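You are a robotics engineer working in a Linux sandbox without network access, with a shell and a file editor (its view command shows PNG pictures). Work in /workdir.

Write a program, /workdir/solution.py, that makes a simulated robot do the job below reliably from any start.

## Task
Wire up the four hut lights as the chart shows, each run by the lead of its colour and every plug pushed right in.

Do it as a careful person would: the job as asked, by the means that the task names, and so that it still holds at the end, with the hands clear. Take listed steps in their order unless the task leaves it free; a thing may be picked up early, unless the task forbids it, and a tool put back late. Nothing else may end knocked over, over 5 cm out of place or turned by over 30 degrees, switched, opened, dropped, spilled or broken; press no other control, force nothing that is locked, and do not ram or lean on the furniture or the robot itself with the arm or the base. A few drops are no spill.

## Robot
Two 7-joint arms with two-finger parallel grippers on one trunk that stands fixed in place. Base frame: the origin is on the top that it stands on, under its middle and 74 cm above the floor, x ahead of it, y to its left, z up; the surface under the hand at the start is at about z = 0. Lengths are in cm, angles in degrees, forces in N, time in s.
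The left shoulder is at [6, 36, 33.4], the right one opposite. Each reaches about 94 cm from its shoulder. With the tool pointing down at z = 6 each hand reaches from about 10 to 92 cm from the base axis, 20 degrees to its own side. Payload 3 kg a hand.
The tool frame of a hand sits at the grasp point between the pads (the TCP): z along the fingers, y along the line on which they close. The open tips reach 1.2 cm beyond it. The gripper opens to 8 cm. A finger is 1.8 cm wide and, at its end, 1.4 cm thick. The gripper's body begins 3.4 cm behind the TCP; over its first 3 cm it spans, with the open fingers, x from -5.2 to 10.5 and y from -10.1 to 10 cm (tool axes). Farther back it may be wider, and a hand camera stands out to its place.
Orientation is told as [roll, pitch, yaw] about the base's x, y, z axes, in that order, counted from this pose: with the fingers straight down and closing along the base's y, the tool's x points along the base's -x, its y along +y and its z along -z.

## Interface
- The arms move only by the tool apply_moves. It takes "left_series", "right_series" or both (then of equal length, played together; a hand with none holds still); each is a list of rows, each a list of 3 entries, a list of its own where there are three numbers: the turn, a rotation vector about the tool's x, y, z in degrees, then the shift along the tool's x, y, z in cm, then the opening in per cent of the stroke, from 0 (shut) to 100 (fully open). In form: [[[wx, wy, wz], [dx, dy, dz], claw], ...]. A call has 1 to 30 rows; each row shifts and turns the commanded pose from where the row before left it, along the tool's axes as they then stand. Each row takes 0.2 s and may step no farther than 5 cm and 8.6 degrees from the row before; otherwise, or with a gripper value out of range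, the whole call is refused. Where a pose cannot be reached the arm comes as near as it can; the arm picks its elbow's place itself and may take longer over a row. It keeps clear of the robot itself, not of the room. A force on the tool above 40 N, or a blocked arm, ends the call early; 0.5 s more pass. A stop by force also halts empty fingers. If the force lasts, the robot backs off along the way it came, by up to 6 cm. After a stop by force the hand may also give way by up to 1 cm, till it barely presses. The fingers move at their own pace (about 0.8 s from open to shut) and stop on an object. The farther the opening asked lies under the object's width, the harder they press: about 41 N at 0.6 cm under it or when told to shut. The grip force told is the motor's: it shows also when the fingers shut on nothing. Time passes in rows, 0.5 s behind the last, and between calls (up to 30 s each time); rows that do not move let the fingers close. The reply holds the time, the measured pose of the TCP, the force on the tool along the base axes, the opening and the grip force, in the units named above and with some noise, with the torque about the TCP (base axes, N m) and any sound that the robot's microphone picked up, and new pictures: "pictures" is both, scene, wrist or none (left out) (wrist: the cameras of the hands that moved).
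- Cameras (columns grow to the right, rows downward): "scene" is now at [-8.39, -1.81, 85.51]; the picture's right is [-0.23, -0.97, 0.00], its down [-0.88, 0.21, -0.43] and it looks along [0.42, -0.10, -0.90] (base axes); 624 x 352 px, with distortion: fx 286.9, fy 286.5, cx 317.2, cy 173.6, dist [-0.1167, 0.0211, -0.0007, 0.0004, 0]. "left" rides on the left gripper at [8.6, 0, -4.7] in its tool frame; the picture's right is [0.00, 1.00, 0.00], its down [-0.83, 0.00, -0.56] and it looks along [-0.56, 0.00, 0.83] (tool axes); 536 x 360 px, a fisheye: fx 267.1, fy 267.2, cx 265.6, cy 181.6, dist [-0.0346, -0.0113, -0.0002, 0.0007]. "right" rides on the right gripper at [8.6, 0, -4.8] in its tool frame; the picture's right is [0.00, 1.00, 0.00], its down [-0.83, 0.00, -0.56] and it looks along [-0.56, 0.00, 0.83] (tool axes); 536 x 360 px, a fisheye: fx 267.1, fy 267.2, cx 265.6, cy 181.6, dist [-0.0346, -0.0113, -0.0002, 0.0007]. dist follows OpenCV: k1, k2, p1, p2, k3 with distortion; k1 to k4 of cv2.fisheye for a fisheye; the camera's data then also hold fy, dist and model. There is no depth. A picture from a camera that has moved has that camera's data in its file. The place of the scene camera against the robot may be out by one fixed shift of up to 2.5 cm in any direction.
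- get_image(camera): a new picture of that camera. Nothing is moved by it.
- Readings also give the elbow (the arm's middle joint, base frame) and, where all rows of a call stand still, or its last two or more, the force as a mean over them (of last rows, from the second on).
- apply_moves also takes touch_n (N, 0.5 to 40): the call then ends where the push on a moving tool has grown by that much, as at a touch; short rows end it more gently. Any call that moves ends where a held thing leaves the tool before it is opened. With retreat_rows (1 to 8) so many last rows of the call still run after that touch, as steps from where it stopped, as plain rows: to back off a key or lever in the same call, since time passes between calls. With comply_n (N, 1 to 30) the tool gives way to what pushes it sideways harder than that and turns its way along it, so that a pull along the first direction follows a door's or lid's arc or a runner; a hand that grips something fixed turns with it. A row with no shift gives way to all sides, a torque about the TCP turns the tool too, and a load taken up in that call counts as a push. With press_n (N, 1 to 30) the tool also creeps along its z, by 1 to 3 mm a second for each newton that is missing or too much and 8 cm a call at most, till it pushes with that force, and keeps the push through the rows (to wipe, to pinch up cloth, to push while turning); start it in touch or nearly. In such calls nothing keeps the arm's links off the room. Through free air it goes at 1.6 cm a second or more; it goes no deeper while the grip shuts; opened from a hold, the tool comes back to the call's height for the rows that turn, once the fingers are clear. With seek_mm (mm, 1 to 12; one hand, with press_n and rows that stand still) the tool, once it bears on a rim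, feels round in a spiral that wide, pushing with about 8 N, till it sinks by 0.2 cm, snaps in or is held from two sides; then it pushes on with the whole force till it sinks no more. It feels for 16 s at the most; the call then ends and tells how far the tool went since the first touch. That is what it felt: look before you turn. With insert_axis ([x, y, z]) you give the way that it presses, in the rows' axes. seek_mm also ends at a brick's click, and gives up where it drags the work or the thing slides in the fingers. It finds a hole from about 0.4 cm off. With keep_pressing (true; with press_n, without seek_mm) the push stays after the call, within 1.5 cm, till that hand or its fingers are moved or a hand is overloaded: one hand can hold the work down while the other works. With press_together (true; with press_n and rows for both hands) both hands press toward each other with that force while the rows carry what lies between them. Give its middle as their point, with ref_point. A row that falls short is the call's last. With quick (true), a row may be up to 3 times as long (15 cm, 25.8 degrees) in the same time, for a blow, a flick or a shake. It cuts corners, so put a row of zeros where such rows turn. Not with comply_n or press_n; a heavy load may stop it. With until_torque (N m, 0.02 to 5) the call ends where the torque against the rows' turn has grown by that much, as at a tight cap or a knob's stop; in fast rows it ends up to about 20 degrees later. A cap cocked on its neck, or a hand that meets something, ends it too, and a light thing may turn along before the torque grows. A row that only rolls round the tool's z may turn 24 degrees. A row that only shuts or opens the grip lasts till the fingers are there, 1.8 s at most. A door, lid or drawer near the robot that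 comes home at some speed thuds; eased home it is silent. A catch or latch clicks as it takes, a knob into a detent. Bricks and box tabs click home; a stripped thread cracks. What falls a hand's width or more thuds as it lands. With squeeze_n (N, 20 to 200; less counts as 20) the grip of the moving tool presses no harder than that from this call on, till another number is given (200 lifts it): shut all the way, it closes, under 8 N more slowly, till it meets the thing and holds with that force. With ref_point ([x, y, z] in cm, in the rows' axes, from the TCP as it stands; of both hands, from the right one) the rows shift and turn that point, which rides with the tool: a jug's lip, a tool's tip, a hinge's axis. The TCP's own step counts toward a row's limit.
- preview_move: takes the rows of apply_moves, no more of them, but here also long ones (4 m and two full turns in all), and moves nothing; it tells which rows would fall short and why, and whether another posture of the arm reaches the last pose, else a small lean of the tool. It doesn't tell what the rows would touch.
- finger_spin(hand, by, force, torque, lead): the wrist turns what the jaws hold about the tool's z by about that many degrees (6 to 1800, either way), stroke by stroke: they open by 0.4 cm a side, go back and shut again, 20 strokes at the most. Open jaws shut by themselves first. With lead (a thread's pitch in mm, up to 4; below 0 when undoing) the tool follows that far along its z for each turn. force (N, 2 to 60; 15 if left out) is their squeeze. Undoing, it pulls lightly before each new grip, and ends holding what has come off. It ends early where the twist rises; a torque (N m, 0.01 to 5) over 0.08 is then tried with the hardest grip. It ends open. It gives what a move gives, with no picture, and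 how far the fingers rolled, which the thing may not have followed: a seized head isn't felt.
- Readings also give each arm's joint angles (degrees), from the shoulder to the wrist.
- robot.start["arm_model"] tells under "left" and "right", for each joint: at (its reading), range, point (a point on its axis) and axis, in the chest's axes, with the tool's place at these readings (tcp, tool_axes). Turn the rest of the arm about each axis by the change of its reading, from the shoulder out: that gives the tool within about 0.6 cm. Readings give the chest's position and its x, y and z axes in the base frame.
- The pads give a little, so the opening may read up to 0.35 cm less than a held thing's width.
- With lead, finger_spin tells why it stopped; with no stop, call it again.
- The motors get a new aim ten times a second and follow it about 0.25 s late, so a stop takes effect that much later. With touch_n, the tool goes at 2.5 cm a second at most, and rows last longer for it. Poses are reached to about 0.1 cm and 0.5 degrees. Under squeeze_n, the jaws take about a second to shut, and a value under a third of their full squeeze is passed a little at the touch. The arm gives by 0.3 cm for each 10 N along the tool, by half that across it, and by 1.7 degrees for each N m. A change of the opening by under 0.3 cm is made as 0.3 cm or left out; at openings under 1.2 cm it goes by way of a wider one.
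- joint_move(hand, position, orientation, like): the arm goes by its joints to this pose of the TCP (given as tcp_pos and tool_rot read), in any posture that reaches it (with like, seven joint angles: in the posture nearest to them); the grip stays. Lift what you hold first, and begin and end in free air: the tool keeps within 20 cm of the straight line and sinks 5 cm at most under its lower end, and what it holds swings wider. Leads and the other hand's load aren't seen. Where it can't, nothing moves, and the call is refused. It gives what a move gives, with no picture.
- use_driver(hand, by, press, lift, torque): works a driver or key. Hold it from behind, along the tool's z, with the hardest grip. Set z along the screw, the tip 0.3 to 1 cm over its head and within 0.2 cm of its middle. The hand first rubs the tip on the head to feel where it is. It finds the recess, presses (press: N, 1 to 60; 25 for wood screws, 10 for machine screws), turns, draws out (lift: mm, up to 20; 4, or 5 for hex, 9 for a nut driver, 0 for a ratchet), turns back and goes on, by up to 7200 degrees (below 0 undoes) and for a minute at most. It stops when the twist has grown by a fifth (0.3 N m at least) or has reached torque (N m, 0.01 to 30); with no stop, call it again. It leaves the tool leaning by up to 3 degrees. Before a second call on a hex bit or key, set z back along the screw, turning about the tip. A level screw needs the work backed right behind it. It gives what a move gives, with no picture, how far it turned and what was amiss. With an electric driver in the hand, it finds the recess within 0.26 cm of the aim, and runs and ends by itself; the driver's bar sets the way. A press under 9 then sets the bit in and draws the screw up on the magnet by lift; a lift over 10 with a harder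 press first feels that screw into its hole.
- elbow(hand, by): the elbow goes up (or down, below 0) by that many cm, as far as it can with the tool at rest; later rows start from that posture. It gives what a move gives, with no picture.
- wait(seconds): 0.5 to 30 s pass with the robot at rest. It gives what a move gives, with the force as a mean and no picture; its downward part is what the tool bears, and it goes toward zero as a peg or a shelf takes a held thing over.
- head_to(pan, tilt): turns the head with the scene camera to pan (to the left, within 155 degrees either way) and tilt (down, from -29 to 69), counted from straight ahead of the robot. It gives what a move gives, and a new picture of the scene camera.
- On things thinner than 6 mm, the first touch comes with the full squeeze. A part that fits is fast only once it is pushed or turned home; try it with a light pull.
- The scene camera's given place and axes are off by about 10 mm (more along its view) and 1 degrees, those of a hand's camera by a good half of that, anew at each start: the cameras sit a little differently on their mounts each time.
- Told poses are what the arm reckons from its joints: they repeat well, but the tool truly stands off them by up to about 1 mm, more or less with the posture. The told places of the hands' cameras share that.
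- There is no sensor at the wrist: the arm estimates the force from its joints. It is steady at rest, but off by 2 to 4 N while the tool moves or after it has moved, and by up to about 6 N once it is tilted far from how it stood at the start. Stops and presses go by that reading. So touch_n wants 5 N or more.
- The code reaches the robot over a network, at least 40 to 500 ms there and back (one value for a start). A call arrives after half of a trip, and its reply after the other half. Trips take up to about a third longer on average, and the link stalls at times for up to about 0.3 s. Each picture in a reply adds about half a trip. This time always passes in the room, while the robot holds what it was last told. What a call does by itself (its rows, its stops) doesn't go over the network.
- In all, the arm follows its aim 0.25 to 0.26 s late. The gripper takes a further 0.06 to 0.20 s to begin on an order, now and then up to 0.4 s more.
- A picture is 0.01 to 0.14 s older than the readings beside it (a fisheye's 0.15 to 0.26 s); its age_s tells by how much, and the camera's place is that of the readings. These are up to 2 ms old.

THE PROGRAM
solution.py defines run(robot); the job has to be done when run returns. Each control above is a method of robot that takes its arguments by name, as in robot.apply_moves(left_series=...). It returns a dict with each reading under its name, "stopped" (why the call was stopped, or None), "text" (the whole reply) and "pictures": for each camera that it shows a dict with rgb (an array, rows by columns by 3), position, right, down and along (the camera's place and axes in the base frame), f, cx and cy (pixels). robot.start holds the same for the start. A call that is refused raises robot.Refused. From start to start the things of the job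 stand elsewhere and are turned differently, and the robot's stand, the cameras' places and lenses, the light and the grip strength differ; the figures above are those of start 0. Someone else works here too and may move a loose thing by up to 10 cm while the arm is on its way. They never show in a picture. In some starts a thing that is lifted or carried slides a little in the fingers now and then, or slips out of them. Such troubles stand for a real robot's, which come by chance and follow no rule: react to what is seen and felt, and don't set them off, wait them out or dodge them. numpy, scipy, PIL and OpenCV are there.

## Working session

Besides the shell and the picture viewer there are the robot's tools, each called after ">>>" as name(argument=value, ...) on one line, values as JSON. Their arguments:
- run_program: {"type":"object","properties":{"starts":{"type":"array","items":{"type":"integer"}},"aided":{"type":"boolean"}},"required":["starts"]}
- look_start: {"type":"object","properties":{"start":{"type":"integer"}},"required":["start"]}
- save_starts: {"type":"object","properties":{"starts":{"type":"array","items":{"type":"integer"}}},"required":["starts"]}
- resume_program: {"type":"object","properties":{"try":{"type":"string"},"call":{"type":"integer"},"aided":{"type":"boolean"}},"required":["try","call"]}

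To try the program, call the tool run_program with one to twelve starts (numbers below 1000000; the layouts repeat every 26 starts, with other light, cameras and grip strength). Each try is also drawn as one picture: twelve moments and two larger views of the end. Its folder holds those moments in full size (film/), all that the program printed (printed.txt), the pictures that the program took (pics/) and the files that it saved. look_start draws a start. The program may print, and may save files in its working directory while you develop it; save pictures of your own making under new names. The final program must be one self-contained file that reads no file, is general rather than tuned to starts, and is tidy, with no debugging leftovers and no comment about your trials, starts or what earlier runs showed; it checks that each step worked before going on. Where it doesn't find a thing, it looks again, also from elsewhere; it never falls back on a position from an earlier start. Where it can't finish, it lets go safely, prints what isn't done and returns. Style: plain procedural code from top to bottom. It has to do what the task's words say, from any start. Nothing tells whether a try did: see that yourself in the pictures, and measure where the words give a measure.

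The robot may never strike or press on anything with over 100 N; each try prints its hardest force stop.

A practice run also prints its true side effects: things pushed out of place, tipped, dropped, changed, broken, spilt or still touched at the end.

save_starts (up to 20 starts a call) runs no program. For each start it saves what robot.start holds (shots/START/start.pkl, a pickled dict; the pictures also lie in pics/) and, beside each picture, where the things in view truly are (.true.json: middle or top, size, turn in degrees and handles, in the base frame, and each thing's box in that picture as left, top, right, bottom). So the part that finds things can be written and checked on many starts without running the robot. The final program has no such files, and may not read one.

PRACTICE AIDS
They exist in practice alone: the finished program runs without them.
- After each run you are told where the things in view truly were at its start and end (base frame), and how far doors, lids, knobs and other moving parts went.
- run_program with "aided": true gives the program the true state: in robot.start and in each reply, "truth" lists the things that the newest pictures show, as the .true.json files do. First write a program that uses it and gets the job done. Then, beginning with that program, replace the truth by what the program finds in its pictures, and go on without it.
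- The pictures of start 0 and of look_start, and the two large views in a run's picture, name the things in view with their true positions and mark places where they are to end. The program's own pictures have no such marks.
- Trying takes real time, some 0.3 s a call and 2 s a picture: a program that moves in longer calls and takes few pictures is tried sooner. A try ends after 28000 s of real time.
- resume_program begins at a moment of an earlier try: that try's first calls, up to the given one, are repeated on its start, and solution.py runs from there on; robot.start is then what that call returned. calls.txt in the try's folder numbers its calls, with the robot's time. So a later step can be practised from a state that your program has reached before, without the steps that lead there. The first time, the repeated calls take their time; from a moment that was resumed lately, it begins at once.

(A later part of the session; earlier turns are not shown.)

```bash
cd /workdir && sed -n 1010,1385p solution.py
```

```text
# Grips, each as the hand's turn off the lead's direction and the opening that this takes.
PLUG_GRIPS = (0, 2.4), (20, 3.3), (-20, 3.3), (40, 4.6), (-40, 4.6)
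TOWING_GRIPS = PLUG_GRIPS + ((90, 5.8),)
CORD_GRIPS = (0, 1.6), (30, 2.6), (-30, 2.6), (50, 3.8), (-50, 3.8)
GRIP_GAP, HOVER, PUSH = 2.4, 5.0, 20

# For each tilt of the hand that puts a plug in, how far behind the barrel's middle the TCP lies.
GRIP_BEHIND = {12: 0.45, 30: 0.72}

# The leads are wired from right to left. All but the first wait left of the row, side by side in lanes and with
# their near plugs in a staircase: these are the lanes, and how far along the row their far plugs lie.
LANES, DEPTHS = (-17.0, -6.0, 1.0, 8.0), (97, 103, 109, 115)


def free_sockets(colour):
    return [name for name in world["wiring"][colour] if name not in world["seated"]]


def plugs_of(table, colour):
    return [plug for plug in table["plugs"] if plug["colour"] == colour]


def cord_anchor(name):
    """Where the cord leaves a plug that sits in this socket."""
    return at_socket(name, BARREL_HALF - BOOT_END)


def tried(*tags, near=None):
    """How often a step with these tags has fallen short of seating a plug; only near these points, if any are given."""
    return sum((near is None or np.linalg.norm((near - place)[..., :2], axis=-1) < 2.5) * 1
               for done, place in world["tried"] if set(tags) <= done)


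def unease(table, colour, points):
    """How awkward a plug would be to pick up at these points: by the row or the robot, far out, or among leads."""
    behind, along = row_coordinates(points)
    apart = np.linalg.norm(points[..., None, :2] - [SHOULDER["left"][:2], SHOULDER["right"][:2], (0, 0)], axis=-1)
    return (np.maximum(behind + 10.5, 0) / 2 * (along < 43) + np.maximum([24, 24, 19] - apart, 0).sum(-1) / 5
            + np.maximum(-22 - along, 0) / 15 + np.maximum(along - 54, 0) / 6
            + 5 * on_map(table, table["crowding"][colour], points, 0) + 0.7 * tried(colour, near=points))


def seated_block(name):
    return block(at_socket(name, 2.3) - 1.3 * UP, world["row"][1], [4.6, 1.3, 4.0])


def obstacles(table, but=None):
    """The plugs, seated and loose, as boxes."""
    loose = [plug_block(plug) for plug in table["plugs"] if plug is not but]
    return [seated_block(name) for name in world["seated"]] + loose


def tcp_height(tips, tilt):
    """How high the TCP is when the lowest corner of the tilted fingers is at the height tips."""
    return tips + 1.2 * np.cos(np.radians(tilt)) + 0.9 * abs(np.sin(np.radians(tilt)))


def grip_poses(grip):
    """The tool's poses above a grip and at it; None where the hand has no room."""
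    axes = tool_axes(grip["yaw"], grip["tilt"])
    position = grip["point"] + axes[:, 2] * (tcp_height(grip["tips"], grip["tilt"]) - grip["point"][2]) / axes[2, 2]
    poses = [(position - HOVER * axes[:, 2], axes), (position, axes)]
    return poses if all(hand_room(*pose, grip["gap"], grip["things"]) > 0.3 for pose in poses[::-1]) else None


def socket_poses(name, axes, held):
    """Tool poses above and before a socket, right before it and in it, for a plug whose middle is at held."""
    home, back = at_socket(name, BARREL_HALF) - axes @ held, -heading(world["row"][1])
    return [(home + 2.6 * back + 2.5 * UP, axes), (home + 1.5 * back, axes), (home, axes)]


def in_hand(tilt, along=0.0):
    """A point on a held plug's axis, in the tool's frame."""
    return tool_axes(0, tilt).T @ [GRIP_BEHIND[tilt] + along, 0, -0.9]


def socket_postures(hand, name, tilt):
    """Postures from which a plug held at this tilt goes into a socket, and their costs."""
    if (hand, name, tilt) not in world["socket postures"]:
        goals, costs = [np.zeros((0, 7))], [np.zeros(0)]
        neighbours = [seated_block(other) for other in SOCKETS if other != name]
        for roll in (0, -5, 5, -10, 10, -16, 16):
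            poses = socket_poses(name, tool_axes(world["row"][1], tilt, roll), in_hand(tilt))
            if hand_room(*poses[-1], GRIP_GAP, neighbours) > -0.2:
                postures, cost = good_postures(hand, poses, GRIP_GAP)
                goals.append(postures)
                costs.append(cost + abs(roll) / 40)
        world["socket postures"][hand, name, tilt] = np.vstack(goals), np.concatenate(costs)
    return world["socket postures"][hand, name, tilt]


def leash_of(colour, held_end, used=0.0, track=()):
    """Where the lead is fast, how much cord is free, where that cord ends in the tool's frame, and its track."""
    for name in seated_ends(colour):
        return cord_anchor(name), CORD_LENGTH - 2.5 - used, held_end, ()
    return np.zeros(3), 1000.0, held_end, track


def track_in(point, name):
    """Two points to pass on a long pull to a socket, which lay the cord well before the row."""
    start, end = row_coordinates(point)[1], max(SOCKETS[name] + 6, -12)
    return [on_row(-12, min(start - 15, 28)), on_row(-14, end)] if start > end + 20 else ()


def track_out(point, berth):
    """Two points to pass on the pull to a berth: between the row's end and the left arm's foot, then into the lane."""
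    (behind, along), lane = row_coordinates(point), row_coordinates(berth)[0]
    along = max(along + 4, ROW_END)
    return [on_row(np.clip(behind + lane / 3, -10.5, -7.5), along), on_row(max(lane - 3, -11), along + 20)]


def plugging_cost(table, plug, name):
    """What putting a plug into this socket does to the lead's other end, or to the plugs that its loop will cover."""
    colour, alongs = plug["colour"], [SOCKETS[end] for end in world["wiring"][plug["colour"]]]
    others = [other for other in table["plugs"] if other is not plug]
    if seated_ends(colour):
        return 0.25 * sum(min(alongs) - 3 < row_coordinates(other["middle"])[1] < max(alongs) + 3 for other in others)
    twisted = (SOCKETS[name] > np.mean(alongs)) != (plug["yaw"] > world["row"][1])
    for mate in (other for other in others if other["colour"] == colour):
        cord = (mate["middle"] - cord_anchor(name)) * [1, 1, 0]
        slack = CORD_LENGTH - np.linalg.norm(cord)
        moved = mate["middle"] + unit(cord) * min(slack, 0.4 * slack)
        worse = unease(table, colour, moved) - unease(table, colour, mate["middle"])
        overtaken = max(row_coordinates(plug["middle"])[1] - max(row_coordinates(mate["middle"])[1], NEAR_END), 0)
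        return 4.0 * twisted + max(slack, 0) / 20 + max(-slack, 0) / 50 + 0.6 * worse + overtaken / 5
    return 4.0 * twisted + 0.5


def plugging_ideas(table, plug):
    """Ways to pick a plug up as it lies and put it in; the tips stay above any cord that lies beside it."""
    colour, things = plug["colour"], obstacles(table, plug)
    costs = {name: plugging_cost(table, plug, name) for name in free_sockets(colour)}
    for (turn, gap), tilt in itertools.product(PLUG_GRIPS, GRIP_BEHIND):
        yaw, reach = plug["yaw"] + turn, gap / 2 + 1.7
        under = patch(plug["middle"], yaw, (-1.8, 1.0), (-reach, reach))
        marks, apart = marks_on(table, under), abs((under - plug["middle"]) @ heading(plug["yaw"] + 90))
        beside = (foreign(marks, colour) | ((marks == MARK[colour]) & (apart > 1.4))).sum() > 3
        tips = 0.33 if beside else 0.12
        back = GRIP_BEHIND[tilt] - (tcp_height(tips, tilt) - PLUG_RADIUS) * np.tan(np.radians(tilt))
        grip = {"plug": plug, "part": "plug", "point": plug["middle"] - back * heading(plug["yaw"]), "back": back,
                "yaw": yaw, "tilt": tilt, "gap": gap, "tips": tips, "things": things, "widths": (1.0, 1.4)}
        for name, hand in itertools.product(costs, HANDS):
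            cost = (costs[name] + abs(turn) / 80 + beside * tilt / 30 + 0.1 * (tilt > 12) + 12 * plug["covered"]
                    + 0.4 * tried(name, hand, tilt) + tried(colour, "plug", near=plug["middle"]))
            yield {"cost": cost, "grip": grip, "hand": hand, "socket": name,
                   "leash": leash_of(colour, in_hand(tilt, BOOT_END), track=track_in(plug["middle"], name))}


def landings(table, plugs, point, trails):
    """The best few places to draw a point of a lead to, with costs; trails are the lengths from it to the plugs."""
    colour = plugs[0]["colour"]
    spots = on_row(*(-np.mgrid[10:23:2, -54:28:3].reshape(2, -1, 1)), point[2])
    anchor, length, *_ = leash_of(colour, None, trails[0])
    way = np.linalg.norm(spots - point, axis=1)
    costs = way / 80 + 99 * ((way < 6) | (np.linalg.norm(spots - anchor, axis=1) > length - 2))
    others = np.array([other["middle"] for other in table["plugs"] if other["colour"] != colour]).reshape(-1, 3)
    costs += 0.3 * unease(table, colour, spots)
    for plug, trail in zip(plugs, trails):
        middles = np.tile(plug["middle"], (len(spots), 1))
        for share in np.linspace(0, 1, 20):
            pull = (point + share * (spots - point) - middles) * [1, 1, 0] + 1e-6
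            middles += unit(pull) * np.maximum(np.linalg.norm(pull, axis=1, keepdims=True) - trail, 0)
        pushed = np.linalg.norm(point - plug["middle"]) - np.linalg.norm(spots - middles, axis=1)
        freed = np.minimum(np.linalg.norm(middles - plug["middle"], axis=1) / 6, 1)
        relief = unease(table, colour, plug["middle"]) if len(plugs) == 2 else -1.0
        costs += (unease(table, colour, middles) - relief + np.maximum(pushed, 0) / 8
                  - freed * min(12 * plug["covered"] + 2 * (not plug["fit"]), 3))
        apart = np.linalg.norm(np.linspace(spots, middles, 25)[:, :, None] - others, axis=-1).min(0)
        costs += np.maximum(1 - apart / (4 if trail else 8), 0).sum(1)
    best = []
    for i in np.argsort(costs):
        if len(best) < 4 and costs[i] < 9 and all(np.linalg.norm(spots[i] - spot) > 7 for _, spot in best):
            best.append((costs[i], spots[i]))
    return best


def towing_holds(table, plugs):
    """The places on a lead to draw it by: part, plug, point, the lead's direction there, lengths to the plugs, cost."""
    for plug in (plug for plug in plugs if plug["fit"]):
        trails = [(np.linalg.norm(other["middle"] - plug["middle"]) + CORD_LENGTH + 4) / 2 * (other is not plug)
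                  for other in plugs]
        yield "plug", plug, plug["middle"], plug["yaw"], trails, 12 * plug["covered"]
    anchors = [cord_anchor(name) for name in seated_ends(plugs[0]["colour"])]
    points, yaws, lengths = trace_cord(table, plugs[0]["colour"], [plug["middle"] for plug in plugs] + anchors)
    if anchors:
        tail = (lengths[0] < 10) & (unit(plugs[0]["middle"] - points) @ heading(plugs[0]["yaw"]) > 0.93)
        lengths = np.maximum(lengths[:1], (CORD_LENGTH - lengths[1:]) * ~tail)
    for point, yaw, trails in zip(points, yaws, lengths.T):
        if 4.5 < trails.min() < 36:
            yield "cord", plugs[trails.argmin()], point, yaw, np.minimum(trails, CORD_LENGTH), 0.9


def towing_ideas(table, plugs, berth=None):
    """Ways to draw a lead, by a plug or by its cord, to its berth or else to where its plugs are easier to pick up."""
    colour = plugs[0]["colour"]
    for part, plug, point, along, trails, risk in towing_holds(table, plugs):
        if berth is None:
            spots = landings(table, plugs, point, trails)
        elif plug is max(plugs, key=lambda plug: plug["middle"][1]) and min(trails) < 20:
            spots = [(min(trails) / 20, berth - min(trails) * heading(world["row"][1] + 90) + point[2] * UP)]
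        else:
            continue
        things = obstacles(table, plug if part == "plug" else None)
        leash = leash_of(colour, np.zeros(3), trails[0], () if berth is None else track_out(point, berth))
        risk += 1.2 + 0.3 * tried(colour, "tow") + tried(colour, part, "tow", near=point)
        for turn, gap in TOWING_GRIPS if part == "plug" else CORD_GRIPS:
            under = marks_on(table, patch(point, along + turn, (-1.0, 1.0), (-gap / 2 - 1.6, gap / 2 + 1.6)))
            beside = foreign(under, colour).sum() > 2
            if part == "cord" and (beside or (under == MARK[colour]).mean() > 0.2):
                continue
            for yaw, tilt in itertools.product((along + turn, along + turn + 180), (8, 30, -12)):
                grip = {"plug": plug, "part": part, "point": point, "back": 0.0, "yaw": yaw, "tilt": tilt, "gap": gap,
                        "tips": 0.33 if part == "plug" else -0.05, "things": things,
                        "widths": (0.9, 4.8) if part == "plug" else (0.12, 0.6)}
                slippery = abs(turn) / 100 + (turn == 90) + abs(tilt - 8) / (150 if part == "plug" else 40)
                for (cost, spot), hand in itertools.product(spots, HANDS):
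                    yield {"cost": cost + risk + slippery + 0.2 * beside, "grip": grip, "hand": hand, "socket": None,
                           "spot": spot, "far": berth is not None, "leash": leash}


def release_gap(grip):
    """How far the fingers open to let go: well away from a cord, which may spring up and catch on a pad."""
    return max(grip["gap"], 5.0 * (grip["part"] == "cord"))


def endings(idea):
    """The ways in which a step may end: the poses where a tow lets go, and the arm's postures there or at the socket.

    A towing hand best turns with the cord, but any other turn will do."""
    grip = idea["grip"]
    if idea["socket"]:
        yield None, socket_postures(idea["hand"], idea["socket"], grip["tilt"])
        return
    ends = [cord_anchor(name) - 14 * heading(world["row"][1]) for name in seated_ends(grip["plug"]["colour"])]
    ends += [grip["point"]] * idea["far"]
    swing = sum(wrap(yaw_of(idea["spot"] - end) - grip["plug"]["yaw"]) for end in ends if grip["part"] == "plug")
    swing += wrap(2 * (grip["plug"]["yaw"] - grip["yaw"])) / 2 * (grip["gap"] < 5.5 and grip["part"] == "plug")
    turns = [swing, swing / 2, 0, 50, -50]
    for turn in (turn for k, turn in enumerate(turns) if all(abs(turn - other) > 20 for other in turns[:k])):
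        poses = grip_poses(dict(grip, point=idea["spot"], yaw=grip["yaw"] + turn, tips=grip["tips"] + 0.35,
                                gap=release_gap(grip)))
        if poses:
            yield poses, good_postures(idea["hand"], poses, release_gap(grip))


def with_postures(idea):
    """The idea with the postures to start from and what they cost; None if the arm can't take those at both ends."""
    grip, hand = idea["grip"], idea["hand"]
    if "poses" not in grip:
        grip["poses"] = grip_poses(grip)
    if not grip["poses"] or (idea["socket"] and not len(socket_postures(hand, idea["socket"], grip["tilt"])[1])):
        return None
    if hand not in grip:
        grip[hand] = good_postures(hand, grip["poses"], grip["gap"])
    for _, goals in endings(idea) if len(grip[hand][1]) else ():
        if len(goals[1]):
            costs = grip[hand][1] + (cdist(grip[hand][0], goals[0]) / 400 + goals[1]).min(1)
            cost = idea["cost"] + costs.min() + 0.25 * (hand != world["hands"][0])
            return dict(idea, starts=(grip[hand][0], costs), cost=cost)
    return None


def with_route(way):
    """The way with one posture to start from, if the arm can get there and carry the lead on from there; else None."""
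    hand, grip, (postures, costs) = way["hand"], way["grip"], way["starts"]
    usable = costs < costs.min() + 1.3
    for drop, goals in endings(way):
        for _ in range(2):
            if not usable.any() or not len(goals[1]):
                break
            path = plan_carry(hand, (postures[usable], costs[usable]), goals, way["leash"])
            if path is None:
                break
            approach = plan_travel(hand, joints(hand), path[:1], np.zeros(1), grip["gap"], PARK[OTHER[hand]], 4)
            if approach:
                return dict(way, approach=approach, path=path, drop=drop, goals=goals)
            usable &= abs(postures - path[0]).max(1) > 40
    return None


def unseen_plug(table, colour):
    """A stand-in for a plug that no view shows: the far end of what shows of its cord."""
    known = [plug["middle"] for plug in plugs_of(table, colour)]
    known += [cord_anchor(name) for name in seated_ends(colour)] + [on_row(-15, 0)]
    points, _, (lengths,) = trace_cord(table, colour, known[:1])
    if not (lengths < 60).any():
        return []
    end = points[np.where(lengths < 60, lengths, 0).argmax()]
    return [{"colour": colour, "middle": end + PLUG_RADIUS * UP, "yaw": 0.0, "fit": 0, "covered": 0}]


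def share_out_berths(table):
    """Where each waiting lead's far plug is to lie: in lanes that keep the order in which the leads lie now."""
    def depth(colour):
        behind, along = row_coordinates(table["grid"][table["marks"] == MARK[colour]])
        return np.median(np.r_[behind[along > 5], -15])

    waiting = list(world["wiring"])[1:]
    lanes = waiting[:1] + sorted(waiting[1:], key=depth)
    return {colour: on_row(LANES[lanes.index(colour)], along) for colour, along in zip(waiting, DEPTHS)}


def in_the_way(table, colour):
    """Whether a lead lies before the row, or has at least not been drawn away from it."""
    plugs = plugs_of(table, colour)
    if not plugs or (row_coordinates(table["grid"][table["marks"] == MARK[colour]])[1] > NEAR_END - 3).sum() > 10:
        return False
    alongs = [row_coordinates(plug["middle"])[1] for plug in plugs]
    return min(alongs) < ROW_END - 4 or (max(alongs) < 55 and all(plug["yaw"] > 0 for plug in plugs))


def due_lead_missing(table):
    """Whether no plug shows of the lead that is to be wired next."""
    unfinished = [colour for colour in world["wiring"] if free_sockets(colour)]
    return not plugs_of(table, min(unfinished, key=lambda colour: len(free_sockets(colour))))


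def may_unplug(colour):
    """Whether a lead that can't be finished may still be unplugged for a fresh start."""
    return tried(colour, "unplug") < 3


def tasks(table):
    """What there is to do, as (extra cost, colour, berth): finish a lead, clear the table, then begin the next one."""
    order = list(world["wiring"])
    begun = [colour for colour in order if len(seated_ends(colour)) == 1]
    loose = [colour for colour in order if not seated_ends(colour)]
    astray = [colour for colour in loose[1:] if in_the_way(table, colour)]
    for colour in begun:
        yield 0.0, colour, None
    for colour in astray:
        berth = world["berths"][colour]
        yield 8.0 * bool(begun) + (LANES[-1] - row_coordinates(berth)[0]) / 20, colour, berth
    if any(may_unplug(colour) for colour in begun):
        return
    for place, colour in enumerate(loose):
        wait = min(place, 1) * (6.0 if loose[0] in order[:2] else 2.0)
        yield 8.0 * bool(begun) + 9.0 * bool(astray) + wait * (colour not in astray), colour, None


def ideas_for(table, colour, berth):
    """All ideas for one lead: to plug it in or draw it into reach, or else to draw it to this berth."""
    plugs = plugs_of(table, colour)
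    ideas = [idea for plug in plugs if berth is None for idea in plugging_ideas(table, plug)]
    if len(plugs) < len(free_sockets(colour)) and all(row_coordinates(plug["middle"])[1] < ROW_END for plug in plugs):
        plugs += unseen_plug(table, colour)
    return ideas + (list(towing_ideas(table, plugs, berth)) if plugs else [])


def choose_step(table):
    """The cheapest next step. Ideas are worked out best first, and only as far as it takes to tell."""
    numbers, routes = itertools.count(), 0
    queue = sorted((extra - 3, next(numbers), {"task": task, "extra": extra}) for extra, *task in tasks(table))
    while queue and routes < 12:
        _, number, idea = heapq.heappop(queue)
        if "task" in idea:
            for new in ideas_for(table, *idea["task"]):
                new["cost"] += idea["extra"]
                heapq.heappush(queue, (new["cost"] + 0.8, next(numbers), new))
        elif "starts" not in idea:
            way = with_postures(idea)
            if way:
                heapq.heappush(queue, (way["cost"], number, way))
        elif len(idea["grip"][idea["hand"]][1]):
            way, routes = with_route(idea), routes + 1
            if way:
                return way
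            idea["grip"][idea["hand"]] = (), ()
    return None


# ---------------------------------------------------------------- doing it

def holds(hand, grip):
    """Whether the shut fingers stand as far apart as what they are meant to hold."""
```

```bash
cd /workdir && sed -n 1385,1756p solution.py
```

```text
    """Whether the shut fingers stand as far apart as what they are meant to hold."""
    return grip["widths"][0] < finger_gap(hand) < grip["widths"][1]


def refit(plug, view, from_behind):
    """How far off a second view shows a plug, and how it dips, which shows from behind; None if nothing fits."""
    both = [plug["view"], view]
    for views, lift, dip, least in ((both, 0.5, 0, 0.8), (both, 0, 0, 0.8), (both, 0, 25 * from_behind, 0.8),
                                    (both, 0.5, 0, 0.65), (both, 0, 0, 0.65), ([view], 0, 0, 0.65)):
        middle, axis, fit = fit_plug(views, plug["colour"], plug["middle"], plug["yaw"], [1, 1, lift, 30, dip], dip)
        off, dip = middle - plug["middle"], np.degrees(np.arcsin(-axis[2]))
        if fit > least and np.linalg.norm(off[:2]) < 0.8 and dip > 18:
            return off, dip
        if fit > least and np.linalg.norm(off) < 0.8 and off[2] > -0.25:
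            return np.r_[off[:2], (off[2] - 0.15) * (off[2] > 0.3)], 0.0
    return None


def points_back(plug, view):
    """Whether a view shows the cord before a plug, and none behind it."""
    ahead, behind = (marks_in(view, patch(plug["middle"], plug["yaw"] + turn, (2.8, 4.0), (-0.9, 0.9)))
                     for turn in (0, 180))
    own = MARK[plug["colour"]]
    return (ahead == own).mean() > 0.1 and (behind == own).mean() < 0.02 and (behind == BARE).mean() > 0.7


def look_again(robot, way):
    """From above a grip, check that the lead still lies there; gives how far off a plug lies, and how it dips."""
    grip, view = way["grip"], mark_colours(take_view(robot, way["hand"]))
    plug, colour, found = grip["plug"], grip["plug"]["colour"], None
    marks = marks_in(view, patch(grip["point"], grip["yaw"], (-0.6, 0.6), (-0.5, 0.5)))
    own, doubted = (marks == MARK[colour]).mean(), tried(colour, near=grip["point"])
    if own < 0.1 and (marks == BARE).mean() > 0.5 and not doubted:
        raise Setback("it no longer lies there")
    if grip["part"] == "plug" and (marks == UNSEEN).mean() < 0.3:
        if foreign(marks, colour).mean() > max(3 * own, 0.5):
            raise Setback("another lead lies there")
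        found = refit(plug, view, bool(way["socket"]))
        if not found and not doubted:
            raise Setback("it does not lie as it did")
    off, dip = found or (np.zeros(3), 0.0)
    if way["socket"] and not dip and points_back(plug, view):
        raise Setback("it points the other way")
    return off, dip


def pick_up(robot, way):
    """Grip the lead and lift it; gives the plug's middle and its axis in the tool's frame."""
    hand, grip = way["hand"], way["grip"]
    call_up(robot, hand)
    set_fingers(robot, hand, grip["gap"])
    travel(robot, hand, way["path"][:1], np.zeros(1), spare=way["approach"])
    off, dip = look_again(robot, way)
    lean = Rotation.from_rotvec(dip * heading(grip["yaw"] + 90), degrees=True).as_matrix()
    above, (position, axes) = grip["poses"]
    middle = grip["point"] + grip["back"] * heading(grip["yaw"])
    middle, position, axes = middle + off, middle + off + lean @ (position - middle), lean @ axes
    if dip and hand_room(position, axes, grip["gap"]) < 0.3:
        raise Setback("there is no room to grip it as it stands")
    glide(robot, hand, position - 0.6 * axes[:, 2], axes, touch_n=8)
    if glide(robot, hand, position, axes, step=0.07, touch_n=6) > 0.45:
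        raise Setback("the fingers met something on their way down")
    set_fingers(robot, hand, 0)
    position, axes = tool_pose(hand)
    if not holds(hand, grip):
        raise Setback("the fingers did not get it")
    if glide(robot, hand, *above, touch_n=12) > 1.5 or not holds(hand, grip):
        raise Setback("it did not come up")
    return axes.T @ (middle - position) * [1, 0, 1], unit(axes.T @ lean @ heading(grip["yaw"]) * [1, 0, 1])


def put_down(robot, hand, poses, gap):
    """From the upper of two poses, lower the lead to the other, let go and rise again."""
    glide(robot, hand, *poses[1], touch_n=8)
    set_fingers(robot, hand, gap)
    glide(robot, hand, *poses[0])


def straighten(robot, hand, home, axis):
    """Press a plug that sticks aslant in its socket and lead it into line; tells whether it snapped home.

    The line is sought lower down as well, since the plug may sit high in the fingers, and in rings at last."""
    side, shares = np.array([0.0, 1.0, 0.0]), np.linspace(0, 1, 9)[:, None]
    angles = np.pi * shares
    ring = np.sin(angles) * (np.cos(3 * angles) * side + np.sin(3 * angles) * np.cross(axis, side))
    for more, lower, radius in ((-4, 0, 0), (-4, 0, 0), (0, 0.2, 0), (0, 0.45, 0), (0, 0.7, 0), (0, 0.2, 0.15),
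                                (5, 0.1, 0.25)):
        position, axes = tool_pose(hand)
        off = np.cross(axis, np.cross(axes.T @ (home - lower * UP - position), axis))
        rows = [(np.zeros(3), shift) for shift in np.diff(1.3 * shares * off + radius * ring, axis=0)]
        reply = play(robot, hand, rows + [STILL] * 3, press_n=PUSH + more, insert_axis=axis.tolist())
        sideways = np.linalg.norm(np.cross(axes @ axis, reading(hand, "contact_force")))
        if "heard: snap" in reply["text"] or reply["stopped"] or sideways > 18:
            break
    return "heard: snap" in reply["text"]


def push_home(robot, hand, name, held, axis):
    """Put the held plug into a socket, feeling for the hole; tells whether it snapped in."""
    inward, axes = heading(world["row"][1]), tool_pose(hand)[1]
    axes = Rotation.align_vectors([inward], [axes @ axis])[0].as_matrix() @ axes
    above, before, home = (position for position, _ in socket_poses(name, axes, held))
    for spiral, push in ((6, PUSH), (10, PUSH), (10, PUSH + 8)):
        if finger_gap(hand) < 1.0 or glide(robot, hand, before, axes, step=1.2, touch_n=10) > 0.6:
            break
        reply = play(robot, hand, [STILL] * 3, press_n=push, seek_mm=spiral, insert_axis=axis.tolist())
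        sank, slid = "it sank" in (reply["stopped"] or ""), (tool_pose(hand)[0] - home) @ inward > 0.5
        if "heard: snap" in reply["text"] or (sank and not slid and straighten(robot, hand, home, axis)):
            set_fingers(robot, hand, GRIP_GAP)
            glide(robot, hand, above, axes)
            return True
        glide(robot, hand, tool_pose(hand)[0] - 1.7 * inward, axes)
        if slid:
            break
    glide(robot, hand, above, axes)
    return False


def do_step(robot, way):
    """Pick a lead up, carry it, and put it down or plug it in."""
    hand, grip = way["hand"], way["grip"]
    held, axis = pick_up(robot, way)
    travel(robot, hand, *way["goals"], way["leash"], spare=list(way["path"]))
    if not holds(hand, grip):
        raise Setback("it slipped out on the way")
    if not way["socket"]:
        put_down(robot, hand, way["drop"], release_gap(grip))
    elif push_home(robot, hand, way["socket"], held, axis):
        world["seated"].add(way["socket"])
    else:
        raise Setback("it did not go in")


def let_go(robot, way):
    """After a setback: put back what the hand holds, and leave it open and above the table."""
    hand, grip = way["hand"], way["grip"]
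    if world["opening"][hand] == 0 and holds(hand, grip) and tool_pose(hand)[0][2] > 3.5:
        try:
            travel(robot, hand, way["path"][:1], np.zeros(1), (*way["leash"][:3], ()))
            above, (position, axes) = grip["poses"]
            put_down(robot, hand, [above, (position + 0.35 * UP, axes)], grip["gap"])
        except Setback:
            glide(robot, hand, tool_pose(hand)[0] * [1, 1, 0] + 2.2 * UP, touch_n=7)
    set_fingers(robot, hand, grip["gap"])
    position, axes = tool_pose(hand)
    if position[2] < 5.5:
        glide(robot, hand, position - (5.8 - position[2]) / -axes[2, 2] * axes[:, 2])


def look_down(robot, places):
    """Views from above these places, the nearest first, by the working hand as far as it gets there."""
    views = []
    while places:
        here = tool_pose(world["hands"][0])[0]
        place = places.pop(int(np.argmin([np.linalg.norm(place - here) for place in places])))
        for hand in world["hands"]:
            try:
                call_up(robot, hand)
                views.append(mark_colours(look_at(robot, hand, place, 0, 6, 27, leeway=2)))
                break
            except Setback:
                continue
    return views


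def survey(robot, turn, behind, alongs):
    """Views of a stretch of the table; the places to look from differ a little from turn to turn."""
    shift = (0, 3, -3)[turn % 3]
    return look_down(robot, [on_row(behind - shift / 3, along + shift) for along in alongs])


def looks_seated(views, colour, name):
    """Whether the views show a plug in this socket, and no farther out than one that is pushed right in."""
    socket, yaw = at_socket(name), world["row"][1]
    for view in views:
        marks = marks_in(view, patch(socket, yaw, (-3.3, -2.1), (-0.25, 0.25)))
        if np.linalg.norm(view["place"] - socket) < 40 and (marks == BARE).mean() > 0.55:
            return False
    view = best_view(views, at_socket(name, 2.8))
    middle, _, fit = fit_plug([view], colour, at_socket(name, BARREL_HALF), yaw, [1, 0.3, 0, 0, 0])
    return fit < 0.5 or row_coordinates(middle)[0] > -BARREL_HALF - 0.35


def press_in(robot, hand, inward):
    """Press the held plug right in; tells that it is still in its socket."""
    play(robot, hand, [STILL] * 12, press_n=PUSH + 2, insert_axis=(tool_pose(hand)[1].T @ inward).tolist())
    return True


def draw_out(robot, hand, inward):
    """Draw the held plug straight out and lower it to the table; tells whether it is still in its socket."""
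    if glide(robot, hand, tool_pose(hand)[0] - 4 * inward, step=0.4) > 2 or finger_gap(hand) < 1.0:
        return True
    glide(robot, hand, tool_pose(hand)[0] - 1.4 * UP, touch_n=7)
    return False


def work_seated(robot, name, work):
    """Feel for the plug in a socket and press it in or draw it out; a socket that ends empty counts as free again."""
    tilt, hand = min(itertools.product(GRIP_BEHIND, HANDS), key=lambda pair: (
        socket_postures(pair[1], name, pair[0])[1].min(initial=99) + 0.25 * (pair[1] != world["hands"][0])))
    call_up(robot, hand)
    set_fingers(robot, hand, GRIP_GAP)
    travel(robot, hand, *socket_postures(hand, name, tilt))
    axes, inward = tool_pose(hand)[1], heading(world["row"][1])
    above, _, home = (position for position, _ in socket_poses(name, axes, in_hand(tilt)))
    glide(robot, hand, home - 0.3 * inward + 2.5 * UP, axes, touch_n=8)
    if glide(robot, hand, home - 0.3 * inward, axes, step=0.5, touch_n=8) < 0.6:
        set_fingers(robot, hand, 0)
        if finger_gap(hand) < 1.0 or not work(robot, hand, inward):
            world["seated"].remove(name)
        set_fingers(robot, hand, GRIP_GAP)
    glide(robot, hand, above, axes)


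def mind_seated(robot, views):
    """See to a plug that no longer looks pushed right in; tells whether there was one."""
    for colour in world["wiring"]:
        for name in seated_ends(colour):
            if tried("press", name) < 2 and not looks_seated(views, colour, name):
                world["tried"].append(({"press", name}, at_socket(name)))
                work_seated(robot, name, press_in)
                return True
    return False


def mind_stalled(robot, waited):
    """Unplug a lead whose second end has long been out of reach, so that the whole lead can be drawn clear."""
    for colour in world["wiring"]:
        world["stalled"][colour] = (world["stalled"][colour] + waited) * (len(seated_ends(colour)) == 1)
        if world["stalled"][colour] > 12 and may_unplug(colour):
            name, world["stalled"][colour] = seated_ends(colour)[0], 0
            world["tried"].append(({colour, "unplug"}, at_socket(name)))
            work_seated(robot, name, draw_out)


def press_all(robot):
    """Press every plug once more: a tug on its cord may have drawn it out by less than the pictures show."""
    for name in SOCKETS:
        for _ in range(2):
            try:
                work_seated(robot, name, press_in)
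                break
            except Setback:
                continue


def find_row(robot):
    """Place the row roughly by the scene camera, turning the head if it has to."""
    found = spot_row(camera_view(robot.start["pictures"]["scene"]))
    for pan, tilt in ((0, 60), (-25, 55), (20, 55), (0, 45), (-40, 65), (35, 65)):
        found = found or spot_row(camera_view(note(robot.head_to(pan=pan, tilt=tilt))["pictures"]["scene"]))
    if not found:
        raise Setback("the huts do not show")


def look_round(robot, hand, farther):
    """Views of this hand's half of the row from many sides."""
    views, side = [], 1 if hand == "left" else -1
    call_up(robot, hand)
    for behind, along, yaw, slant in ((-11, 24, 0, 0), (0, 24, 0, 40), (0, 14, 30, 50), (0, 4, 0, 50), (0, 0, -35, 40),
                                      (-8, 0, -70, 10), (-8, 0, 60, 10)):
        target = on_row(behind, side * (along + farther), 4)
        try:
            views.append(look_at(robot, hand, target, side * yaw, slant, 23 + farther))
        except Setback:
            continue
    return views


def get_ready(robot):
    """Draw both hands out between the chart and the shelf, learn how their cameras sit, and place the row exactly."""
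    for hand in HANDS:
        set_fingers(robot, hand, GRIP_GAP)
        glide(robot, hand, tool_pose(hand)[0] * [1, 1, 0] + 30.5 * UP, touch_n=12)
        glide(robot, hand, np.minimum(tool_pose(hand)[0], [on_row(2, 0)[0], 99, 99]), touch_n=12)
    views = {hand: [] for hand in HANDS}
    for farther in (0, 3, -2):
        for hand in HANDS[::-1]:
            views[hand] += look_round(robot, hand, farther)
        errors = {hand: mount_error(views[hand]) for hand in HANDS}
        if all(error is not None for error in errors.values()):
            world["mount"] = errors
            if find_sockets([camera_view(view, errors[hand]) for hand in HANDS for view in views[hand]
                             if view["along"][0] > 0.4]):
                return
    raise Setback("the sockets do not show well enough")


def find_wiring(robot):
    """Read the chart, from another place and with the other hand if it has to."""
    for hand, (along, distance) in itertools.product(HANDS, ((0, 32), (-8, 32), (8, 35))):
        try:
            call_up(robot, hand)
            world["wiring"] = read_chart(look_at(robot, hand, on_row(20, along, 13), 0, 62, distance))
        except Setback:
            continue
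        if world["wiring"]:
            return
    raise Setback("the chart can't be read")


def take_step(robot, way):
    """Do a step, and remember it if it seated no plug, so that the next try is made in another way."""
    grip = way["grip"]
    try:
        do_step(robot, way)
    except Setback:
        let_go(robot, way)
    if way["socket"] not in world["seated"]:
        tags = {grip["plug"]["colour"], grip["part"], grip["tilt"], way["hand"], way["socket"] or "tow"}
        world["tried"].append((tags, grip["point"]))


def wire_up(robot):
    """Look, take the best step, and look again, till all plugs are felt and seen to sit in their sockets."""
    idle, pressed = 0, False
    for turn in range(100):
        try:
            mind_stalled(robot, 5 if idle else 1)
            views = survey(robot, turn, -9.7, (53, 27, 1, -25))
            if views and mind_seated(robot, views):
                continue
        except Setback:
            continue
        if len(world["seated"]) == len(SOCKETS):
            if pressed:
                return
            press_all(robot)
            pressed = True
            continue
        table = map_table(views, NEAR_END)
        if idle or due_lead_missing(table):
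            table = map_table(views + survey(robot, turn, -4, (78, 104)), FREE_END)
        world.setdefault("berths", share_out_berths(table))
        way = choose_step(table)
        if way:
            take_step(robot, way)
            idle, pressed = 0, False
        elif idle == 9:
            return
        else:
            idle += 1


def stand_clear(robot):
    """Leave both hands open and well away from the work."""
    for hand in world["hands"]:
        try:
            set_fingers(robot, hand, max(finger_gap(hand), GRIP_GAP))
            if "row" in world:
                park(robot, hand)
        except (Setback, robot.Refused):
            glide(robot, hand, np.maximum(tool_pose(hand)[0], [-99, -99, 18]), touch_n=10)


def run(robot):
    world.clear()
    world.update({"reading": robot.start, "opening": {hand: 100.0 for hand in HANDS}, "hands": HANDS, "seated": set(),
                  "mount": {hand: np.zeros(6) for hand in HANDS}, "tried": [], "socket postures": {},
                  "refused": {hand: np.full((1, 7), 999.0) for hand in HANDS}, "stalled": dict.fromkeys(MARK, 0),
                  "white": {hand: np.ones(3) for hand in HANDS}})
    try:
        find_row(robot)
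        get_ready(robot)
        find_wiring(robot)
        wire_up(robot)
    except (Setback, robot.Refused) as why:
        print(f"Had to stop: {why}.")
    stand_clear(robot)
    empty = [name for name in SOCKETS if name not in world["seated"]]
    print(f"Not done: no plug is in {', '.join(empty)}." if empty else "All ten plugs are pushed right in.")
```

```bash
cd /workdir && cat rp.py; echo ------; cat rb2.py; echo ------; cat od.py; echo -----; cat src/dbg.py src/dbg2.py; echo ----; ls runs/047_start90089/pics | head; ls runs/047_start90089/pics | wc -l; sed -n 100,140p runs/047_start90089/calls.txt
```

```text
import sys,pickle,importlib,numpy as np,cv2,time
from mont import mont
D=pickle.load(open('/tmp/re.pkl','rb'));B=pickle.load(open('runs/040_start61124/turn05.pkl','rb'))
ims=[]
cases=[((505,508,511,515),{'green hut','4','2'}),((564,567,570,575),{'green hut','4'})]
ns=sorted(D['views'])
for a in sys.argv[1:]:
    i=ns.index(int(a));cases.append((ns[i:i+4],{'green hut','4','cells','IN','1','yellow hut','3','red hut'}))
for nums,seated in cases:
  for mod in 'final_044','new':
    S=importlib.import_module(mod);G=vars(S);exec(open('src/dbg.py').read(),G);G['dbg']=print
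    S.world.update(B['world']);S.world.update(reading=B['reading'],seated=set(seated),tried=[],mount=D['mount'],hands=('right','left'));S.world['socket postures']={};S.set_row(*D['row'],0)
    S.world['white']={h:np.ones(3) for h in S.HANDS}
    T=S.map_table([S.mark_colours(D['views'][n]) for n in nums],S.NEAR_END)
    print(mod,nums,[(p['colour'],p['middle'][:2].round(),round(p['yaw']),round(p['covered'],2)) for p in T['plugs'] if p['colour']=='blue'])
    t=time.time();w=S.choose_step(T)
    if w: S.say_way(nums[0],w,time.time()-t)
    ims.append(S.draw_turn(nums[0],T,w))
mont(ims,2,'v/a.png',.85)
------
# rebuild the state of a run without log:  rb2.py run  -> run/re.pkl (mount,row,groups of views)
import sys,glob,json,pickle
exec(open('/workdir/final_044.py').read())
def pics(d):
    for f in sorted(glob.glob(d+'/pics/*.json'),key=lambda f:int(f.split('/')[-1].split('_')[0])):
        hand=f.split('_')[-1][:-5];n=int(f.split('/')[-1].split('_')[0])
        J=json.load(open(f));rgb=cv2.imread(f[:-4]+'png')[...,::-1].copy()
        p={k:(np.array(v) if isinstance(v,list) else v) for k,v in J.items()};p['rgb']=rgb;p.setdefault('f',p.get('fx'));p['n']=n
        if hand!='scene':
            cam=np.array([[0,1,0],[-.826,0,-.5635],[-.5635,0,.826]]);ax=np.array([p['right'],p['down'],p['along']]).T@cam
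            p['tool']=(p['position']-ax@CAMERA_PLACE,ax,2.4)
        p['hand']=hand
        yield p
P=list(pics(sys.argv[1]))
assert spot_row(camera_view([p for p in P if p['hand']=='scene'][0]))
Q=[p for p in P if p['n']>0 and p['hand']!='scene']
V={h:[camera_view(p) for p in Q[:14] if p['hand']==h] for h in HANDS}
print({h:len(V[h]) for h in V})
mount={h:mount_error(V[h]) for h in HANDS};print(mount)
print(find_sockets([camera_view(v,mount[h]) for h in HANDS for v in V[h] if v['along'][0]>0.4]),world['row'])
pickle.dump(dict(mount=mount,row=world['row'],views={p['n']:camera_view(p,mount[p['hand']]) for p in Q}),open('/tmp/re.pkl','wb'))
------
import glob,re,collections,sys
for d in sorted(sum([glob.glob(a) for a in sys.argv[1:]],[])):
    try: L=open(d+'/log.txt').read().split('\n')
    except: continue
    T=[re.match(r'\d+ TURN (\d+) (\w+) \[.*?\] \S+ (\w+) (.*?) turn',l) for l in L];T=[t for t in T if t]
    s=[]
    for c in('green','blue','black','yellow','red'):
        q=''.join((t.group(4)[4] if t.group(4).startswith('tow') else 'H' if 'hut' in t.group(4) or 'cells' in t.group(4) else 'D') for t in T if t.group(2)==c)
        s.append('%s %-12s'%(c[:3],q))
    print(d[5:],'L%02d'%(int(d.split('start')[1])%26),'%2d'%len(T),*s)
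-----


# ---- debugging helpers
import pickle, time, os
np.set_printoptions(precision=2, suppress=True, linewidth=200)
NSNAP=[0]
def dbg(*a): print('%.0f'%world['reading']['t'],*a,file=open('log.txt','a') if os.path.exists('../../runs') or 1 and os.getcwd()!='/workdir' else None)
def dump(name,x):
    pickle.dump(x,open(f'd{NSNAP[0]:03d}_{name}.pkl','wb')); NSNAP[0]+=1
def snap(robot,cam,name=''):
    r=robot.get_image(camera=cam)
    return r
def st(h,tag=''):
    r=world['reading']
    print(tag,'t',r['t'],h,r[h+'_tcp_pos'],r[h+'_tool_rot'],'F',r[h+'_contact_force'],'gap',r[h+'_finger_gap'],[l[:110] for l in r['text'].split('\n') if not l.startswith(('t:','left_','right_','chest','head','left joints','right joints'))])
def slim(v): return {k:x for k,x in v.items()}
def say_way(turn,way,cpu):
    G=way["grip"];P=G["plug"]
    dbg("TURN",turn,P["colour"],P["middle"][:2].round(1),round(P["yaw"]),way["hand"],way["socket"] or "tow %s %s to %s"%(G["part"],G["point"][:2].round(1),way["spot"][:2].round(1)),"turn",round(wrap(G["yaw"]-P["yaw"])),"tilt",G["tilt"],"tips",G["tips"],"cost %.2f cpu %.1f"%(way["cost"],cpu))
def save_turn(turn,table,way):
    pickle.dump({'views':world['raw'],'world':{k:v for k,v in world.items() if k not in('reading','socket postures','raw')},'reading':{k:v for k,v in world['reading'].items() if k!='pictures'}},open(f'turn{turn:02d}.pkl','wb'))
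    cv2.imwrite(f'turn{turn:02d}.png',draw_turn(turn,table,way))
def draw_turn(turn,table,way):
    PAL=np.zeros((256,3),np.uint8);PAL[:]=(90,60,90);PAL[0]=(235,235,235);PAL[1]=(0,0,230);PAL[2]=(0,190,240);PAL[3]=(0,170,0);PAL[4]=(230,80,0);PAL[5]=(0,0,0)
    im=PAL[table['marks']][::-1,::-1].copy(); g=table['grid'][-1,-1]
    def px(p): return (int((g[1]-p[1])/CELL),int((g[0]-p[0])/CELL))
    for p in table['plugs']: cv2.arrowedLine(im,px(p['middle']),px(p['middle']+4*heading(p['yaw'])),(255,0,255),1,tipLength=.2)
    if way:
        G=way['grip']
        cv2.line(im,px(G['point']+3*heading(G['yaw']+90)),px(G['point']-3*heading(G['yaw']+90)),(255,255,0),2)
        cv2.line(im,px(G['point']),px(at_socket(way['socket']) if way['socket'] else way['spot']),(160,160,0),1)
    im=im[20:-50].copy()
    cv2.putText(im,str(turn),(4,22),0,.8,(0,255,255),2)
    return im
WIRING={'green': ('green hut', '4'), 'blue': ('blue hut', '2'), 'black': ('cells', 'IN'), 'yellow': ('yellow hut', '1'), 'red': ('red hut', '3')}
world['wiring']=WIRING

# ---- debug wrappers
def _wrap(name):
    def deco(g):
        f=globals()[name]; globals()[name]=lambda *a,**k: g(f,*a,**k)
    return deco
TURN=[0]
@_wrap('play')
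def _(f,robot,hand,rows,**o):
    r=f(robot,hand,rows,**o)
    if r['stopped']: dbg('stop',hand,r['stopped'][:150])
    if 'press_n' in o: dbg('seek' if 'seek_mm' in o else 'straighten',o['press_n'],tool_pose(hand)[0],finger_gap(hand),reading(hand,'contact_force'),'SNAP'*('heard: snap' in r['text']))
    elif len(rows)==1 and world['opening'][hand]==0: dbg('shut',finger_gap(hand),tool_pose(hand)[0])
    return r
@_wrap('survey')
def _(f,robot,turn,behind,alongs):
    TURN[0]=turn; V=f(robot,turn,behind,alongs); world['raw']=V if len(alongs)==4 else world['raw']+V
    if len(alongs)==2: dbg('WIDE',len(V))
    return V
@_wrap('choose_step')
def _(f,table):
    t0=time.process_time(); way=f(table); save_turn(TURN[0],table,way)
    if way: say_way(TURN[0],way,time.process_time()-t0)
    return way
@_wrap('refit')
def _(f,plug,view,b):
    dump('hover',(view,{k:v for k,v in plug.items() if k!='view'})); r=f(plug,view,b); dbg('hover fit',r); return r
@_wrap('work_seated')
def _(f,robot,name,work):
    dbg('press again' if work is press_in else 'DRAW OUT',name); f(robot,name,work); dbg('pressed',name,name in world['seated'])
@_wrap('draw_out')
def _(f,robot,hand,inward):
    dbg('before draw',hand,tool_pose(hand)[0],finger_gap(hand)); r=f(robot,hand,inward); dbg('after draw',tool_pose(hand)[0],finger_gap(hand),reading(hand,'contact_force'),r); return r
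@_wrap('press_all')
def _(f,robot):
    save_turn(TURN[0],map_table(world['raw'],NEAR_END),None); dbg('PRESS ALL'); f(robot)
@_wrap('stand_clear')
def _(f,robot):
    if 'raw' in world: save_turn(TURN[0],map_table(world['raw'],NEAR_END),None)
    f(robot)
@_wrap('set_row')
def _(f,*a):
    if 'reading' in world and 't' in world['reading']: dbg('row',*a)
    return f(*a)
def _init(self,*a): dbg('SETBACK',*a); Exception.__init__(self,*a)
Setback.__init__=_init
@_wrap('follow')
def _(f,robot,hand,route):
    try: return f(robot,hand,route)
    except Setback:
        r=world['reading']
        dbg('JSTOP',hand,r['stopped'][:140],'tcp',r[hand+'_tcp_pos'],'rot',r[hand+'_tool_rot'],'F',r[hand+'_contact_force'],'M',r[hand+'_moment'],'gap',r[hand+'_finger_gap'],'q',r[hand+'_joint angles'],'room',clearances(hand,joints(hand),finger_gap(hand),joints(OTHER[hand]))[0],[l for l in r['text'].split('\n') if 'heard' in l or 'stops so far' in l])
        for c in ('scene',hand):
            cv2.imwrite('jstop_%d_%s.png'%(r['t'],c),robot.get_image(camera=c)['pictures'][c]['rgb'][...,::-1])
        raise
----
000_left.json
000_left.png
000_right.json
000_right.png
000_scene.json
000_scene.png
015_right.json
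015_right.png
019_right.json
019_right.png
390
100 162.5 s get_image
101 165.4 s joint_move
102 166.7 s wait
103 166.9 s get_image
104 173.3 s apply_moves
105 177.5 s joint_move
106 178.8 s wait
107 179.1 s get_image
108 182.8 s apply_moves
109 185.4 s apply_moves
110 186.6 s apply_moves
111 189.3 s apply_moves
112 192.2 s joint_move
113 193.7 s joint_move
114 196.0 s joint_move
115 198.9 s joint_move
116 200.7 s joint_move
117 202.5 s joint_move
118 204.4 s joint_move
119 206.8 s joint_move
120 209.6 s apply_moves
121 210.8 s apply_moves
122 212.1 s apply_moves
123 214.9 s joint_move
124 216.2 s joint_move
125 217.5 s wait
126 217.8 s get_image
127 219.8 s joint_move
128 221.1 s wait
129 221.3 s get_image
130 223.7 s joint_move
131 225.0 s wait
132 225.3 s get_image
133 228.8 s joint_move
134 230.0 s wait
135 230.3 s get_image
136 257.1 s joint_move
137 258.5 s joint_move
138 260.7 s joint_move
139 262.1 s joint_move
140 263.4 s joint_move
```

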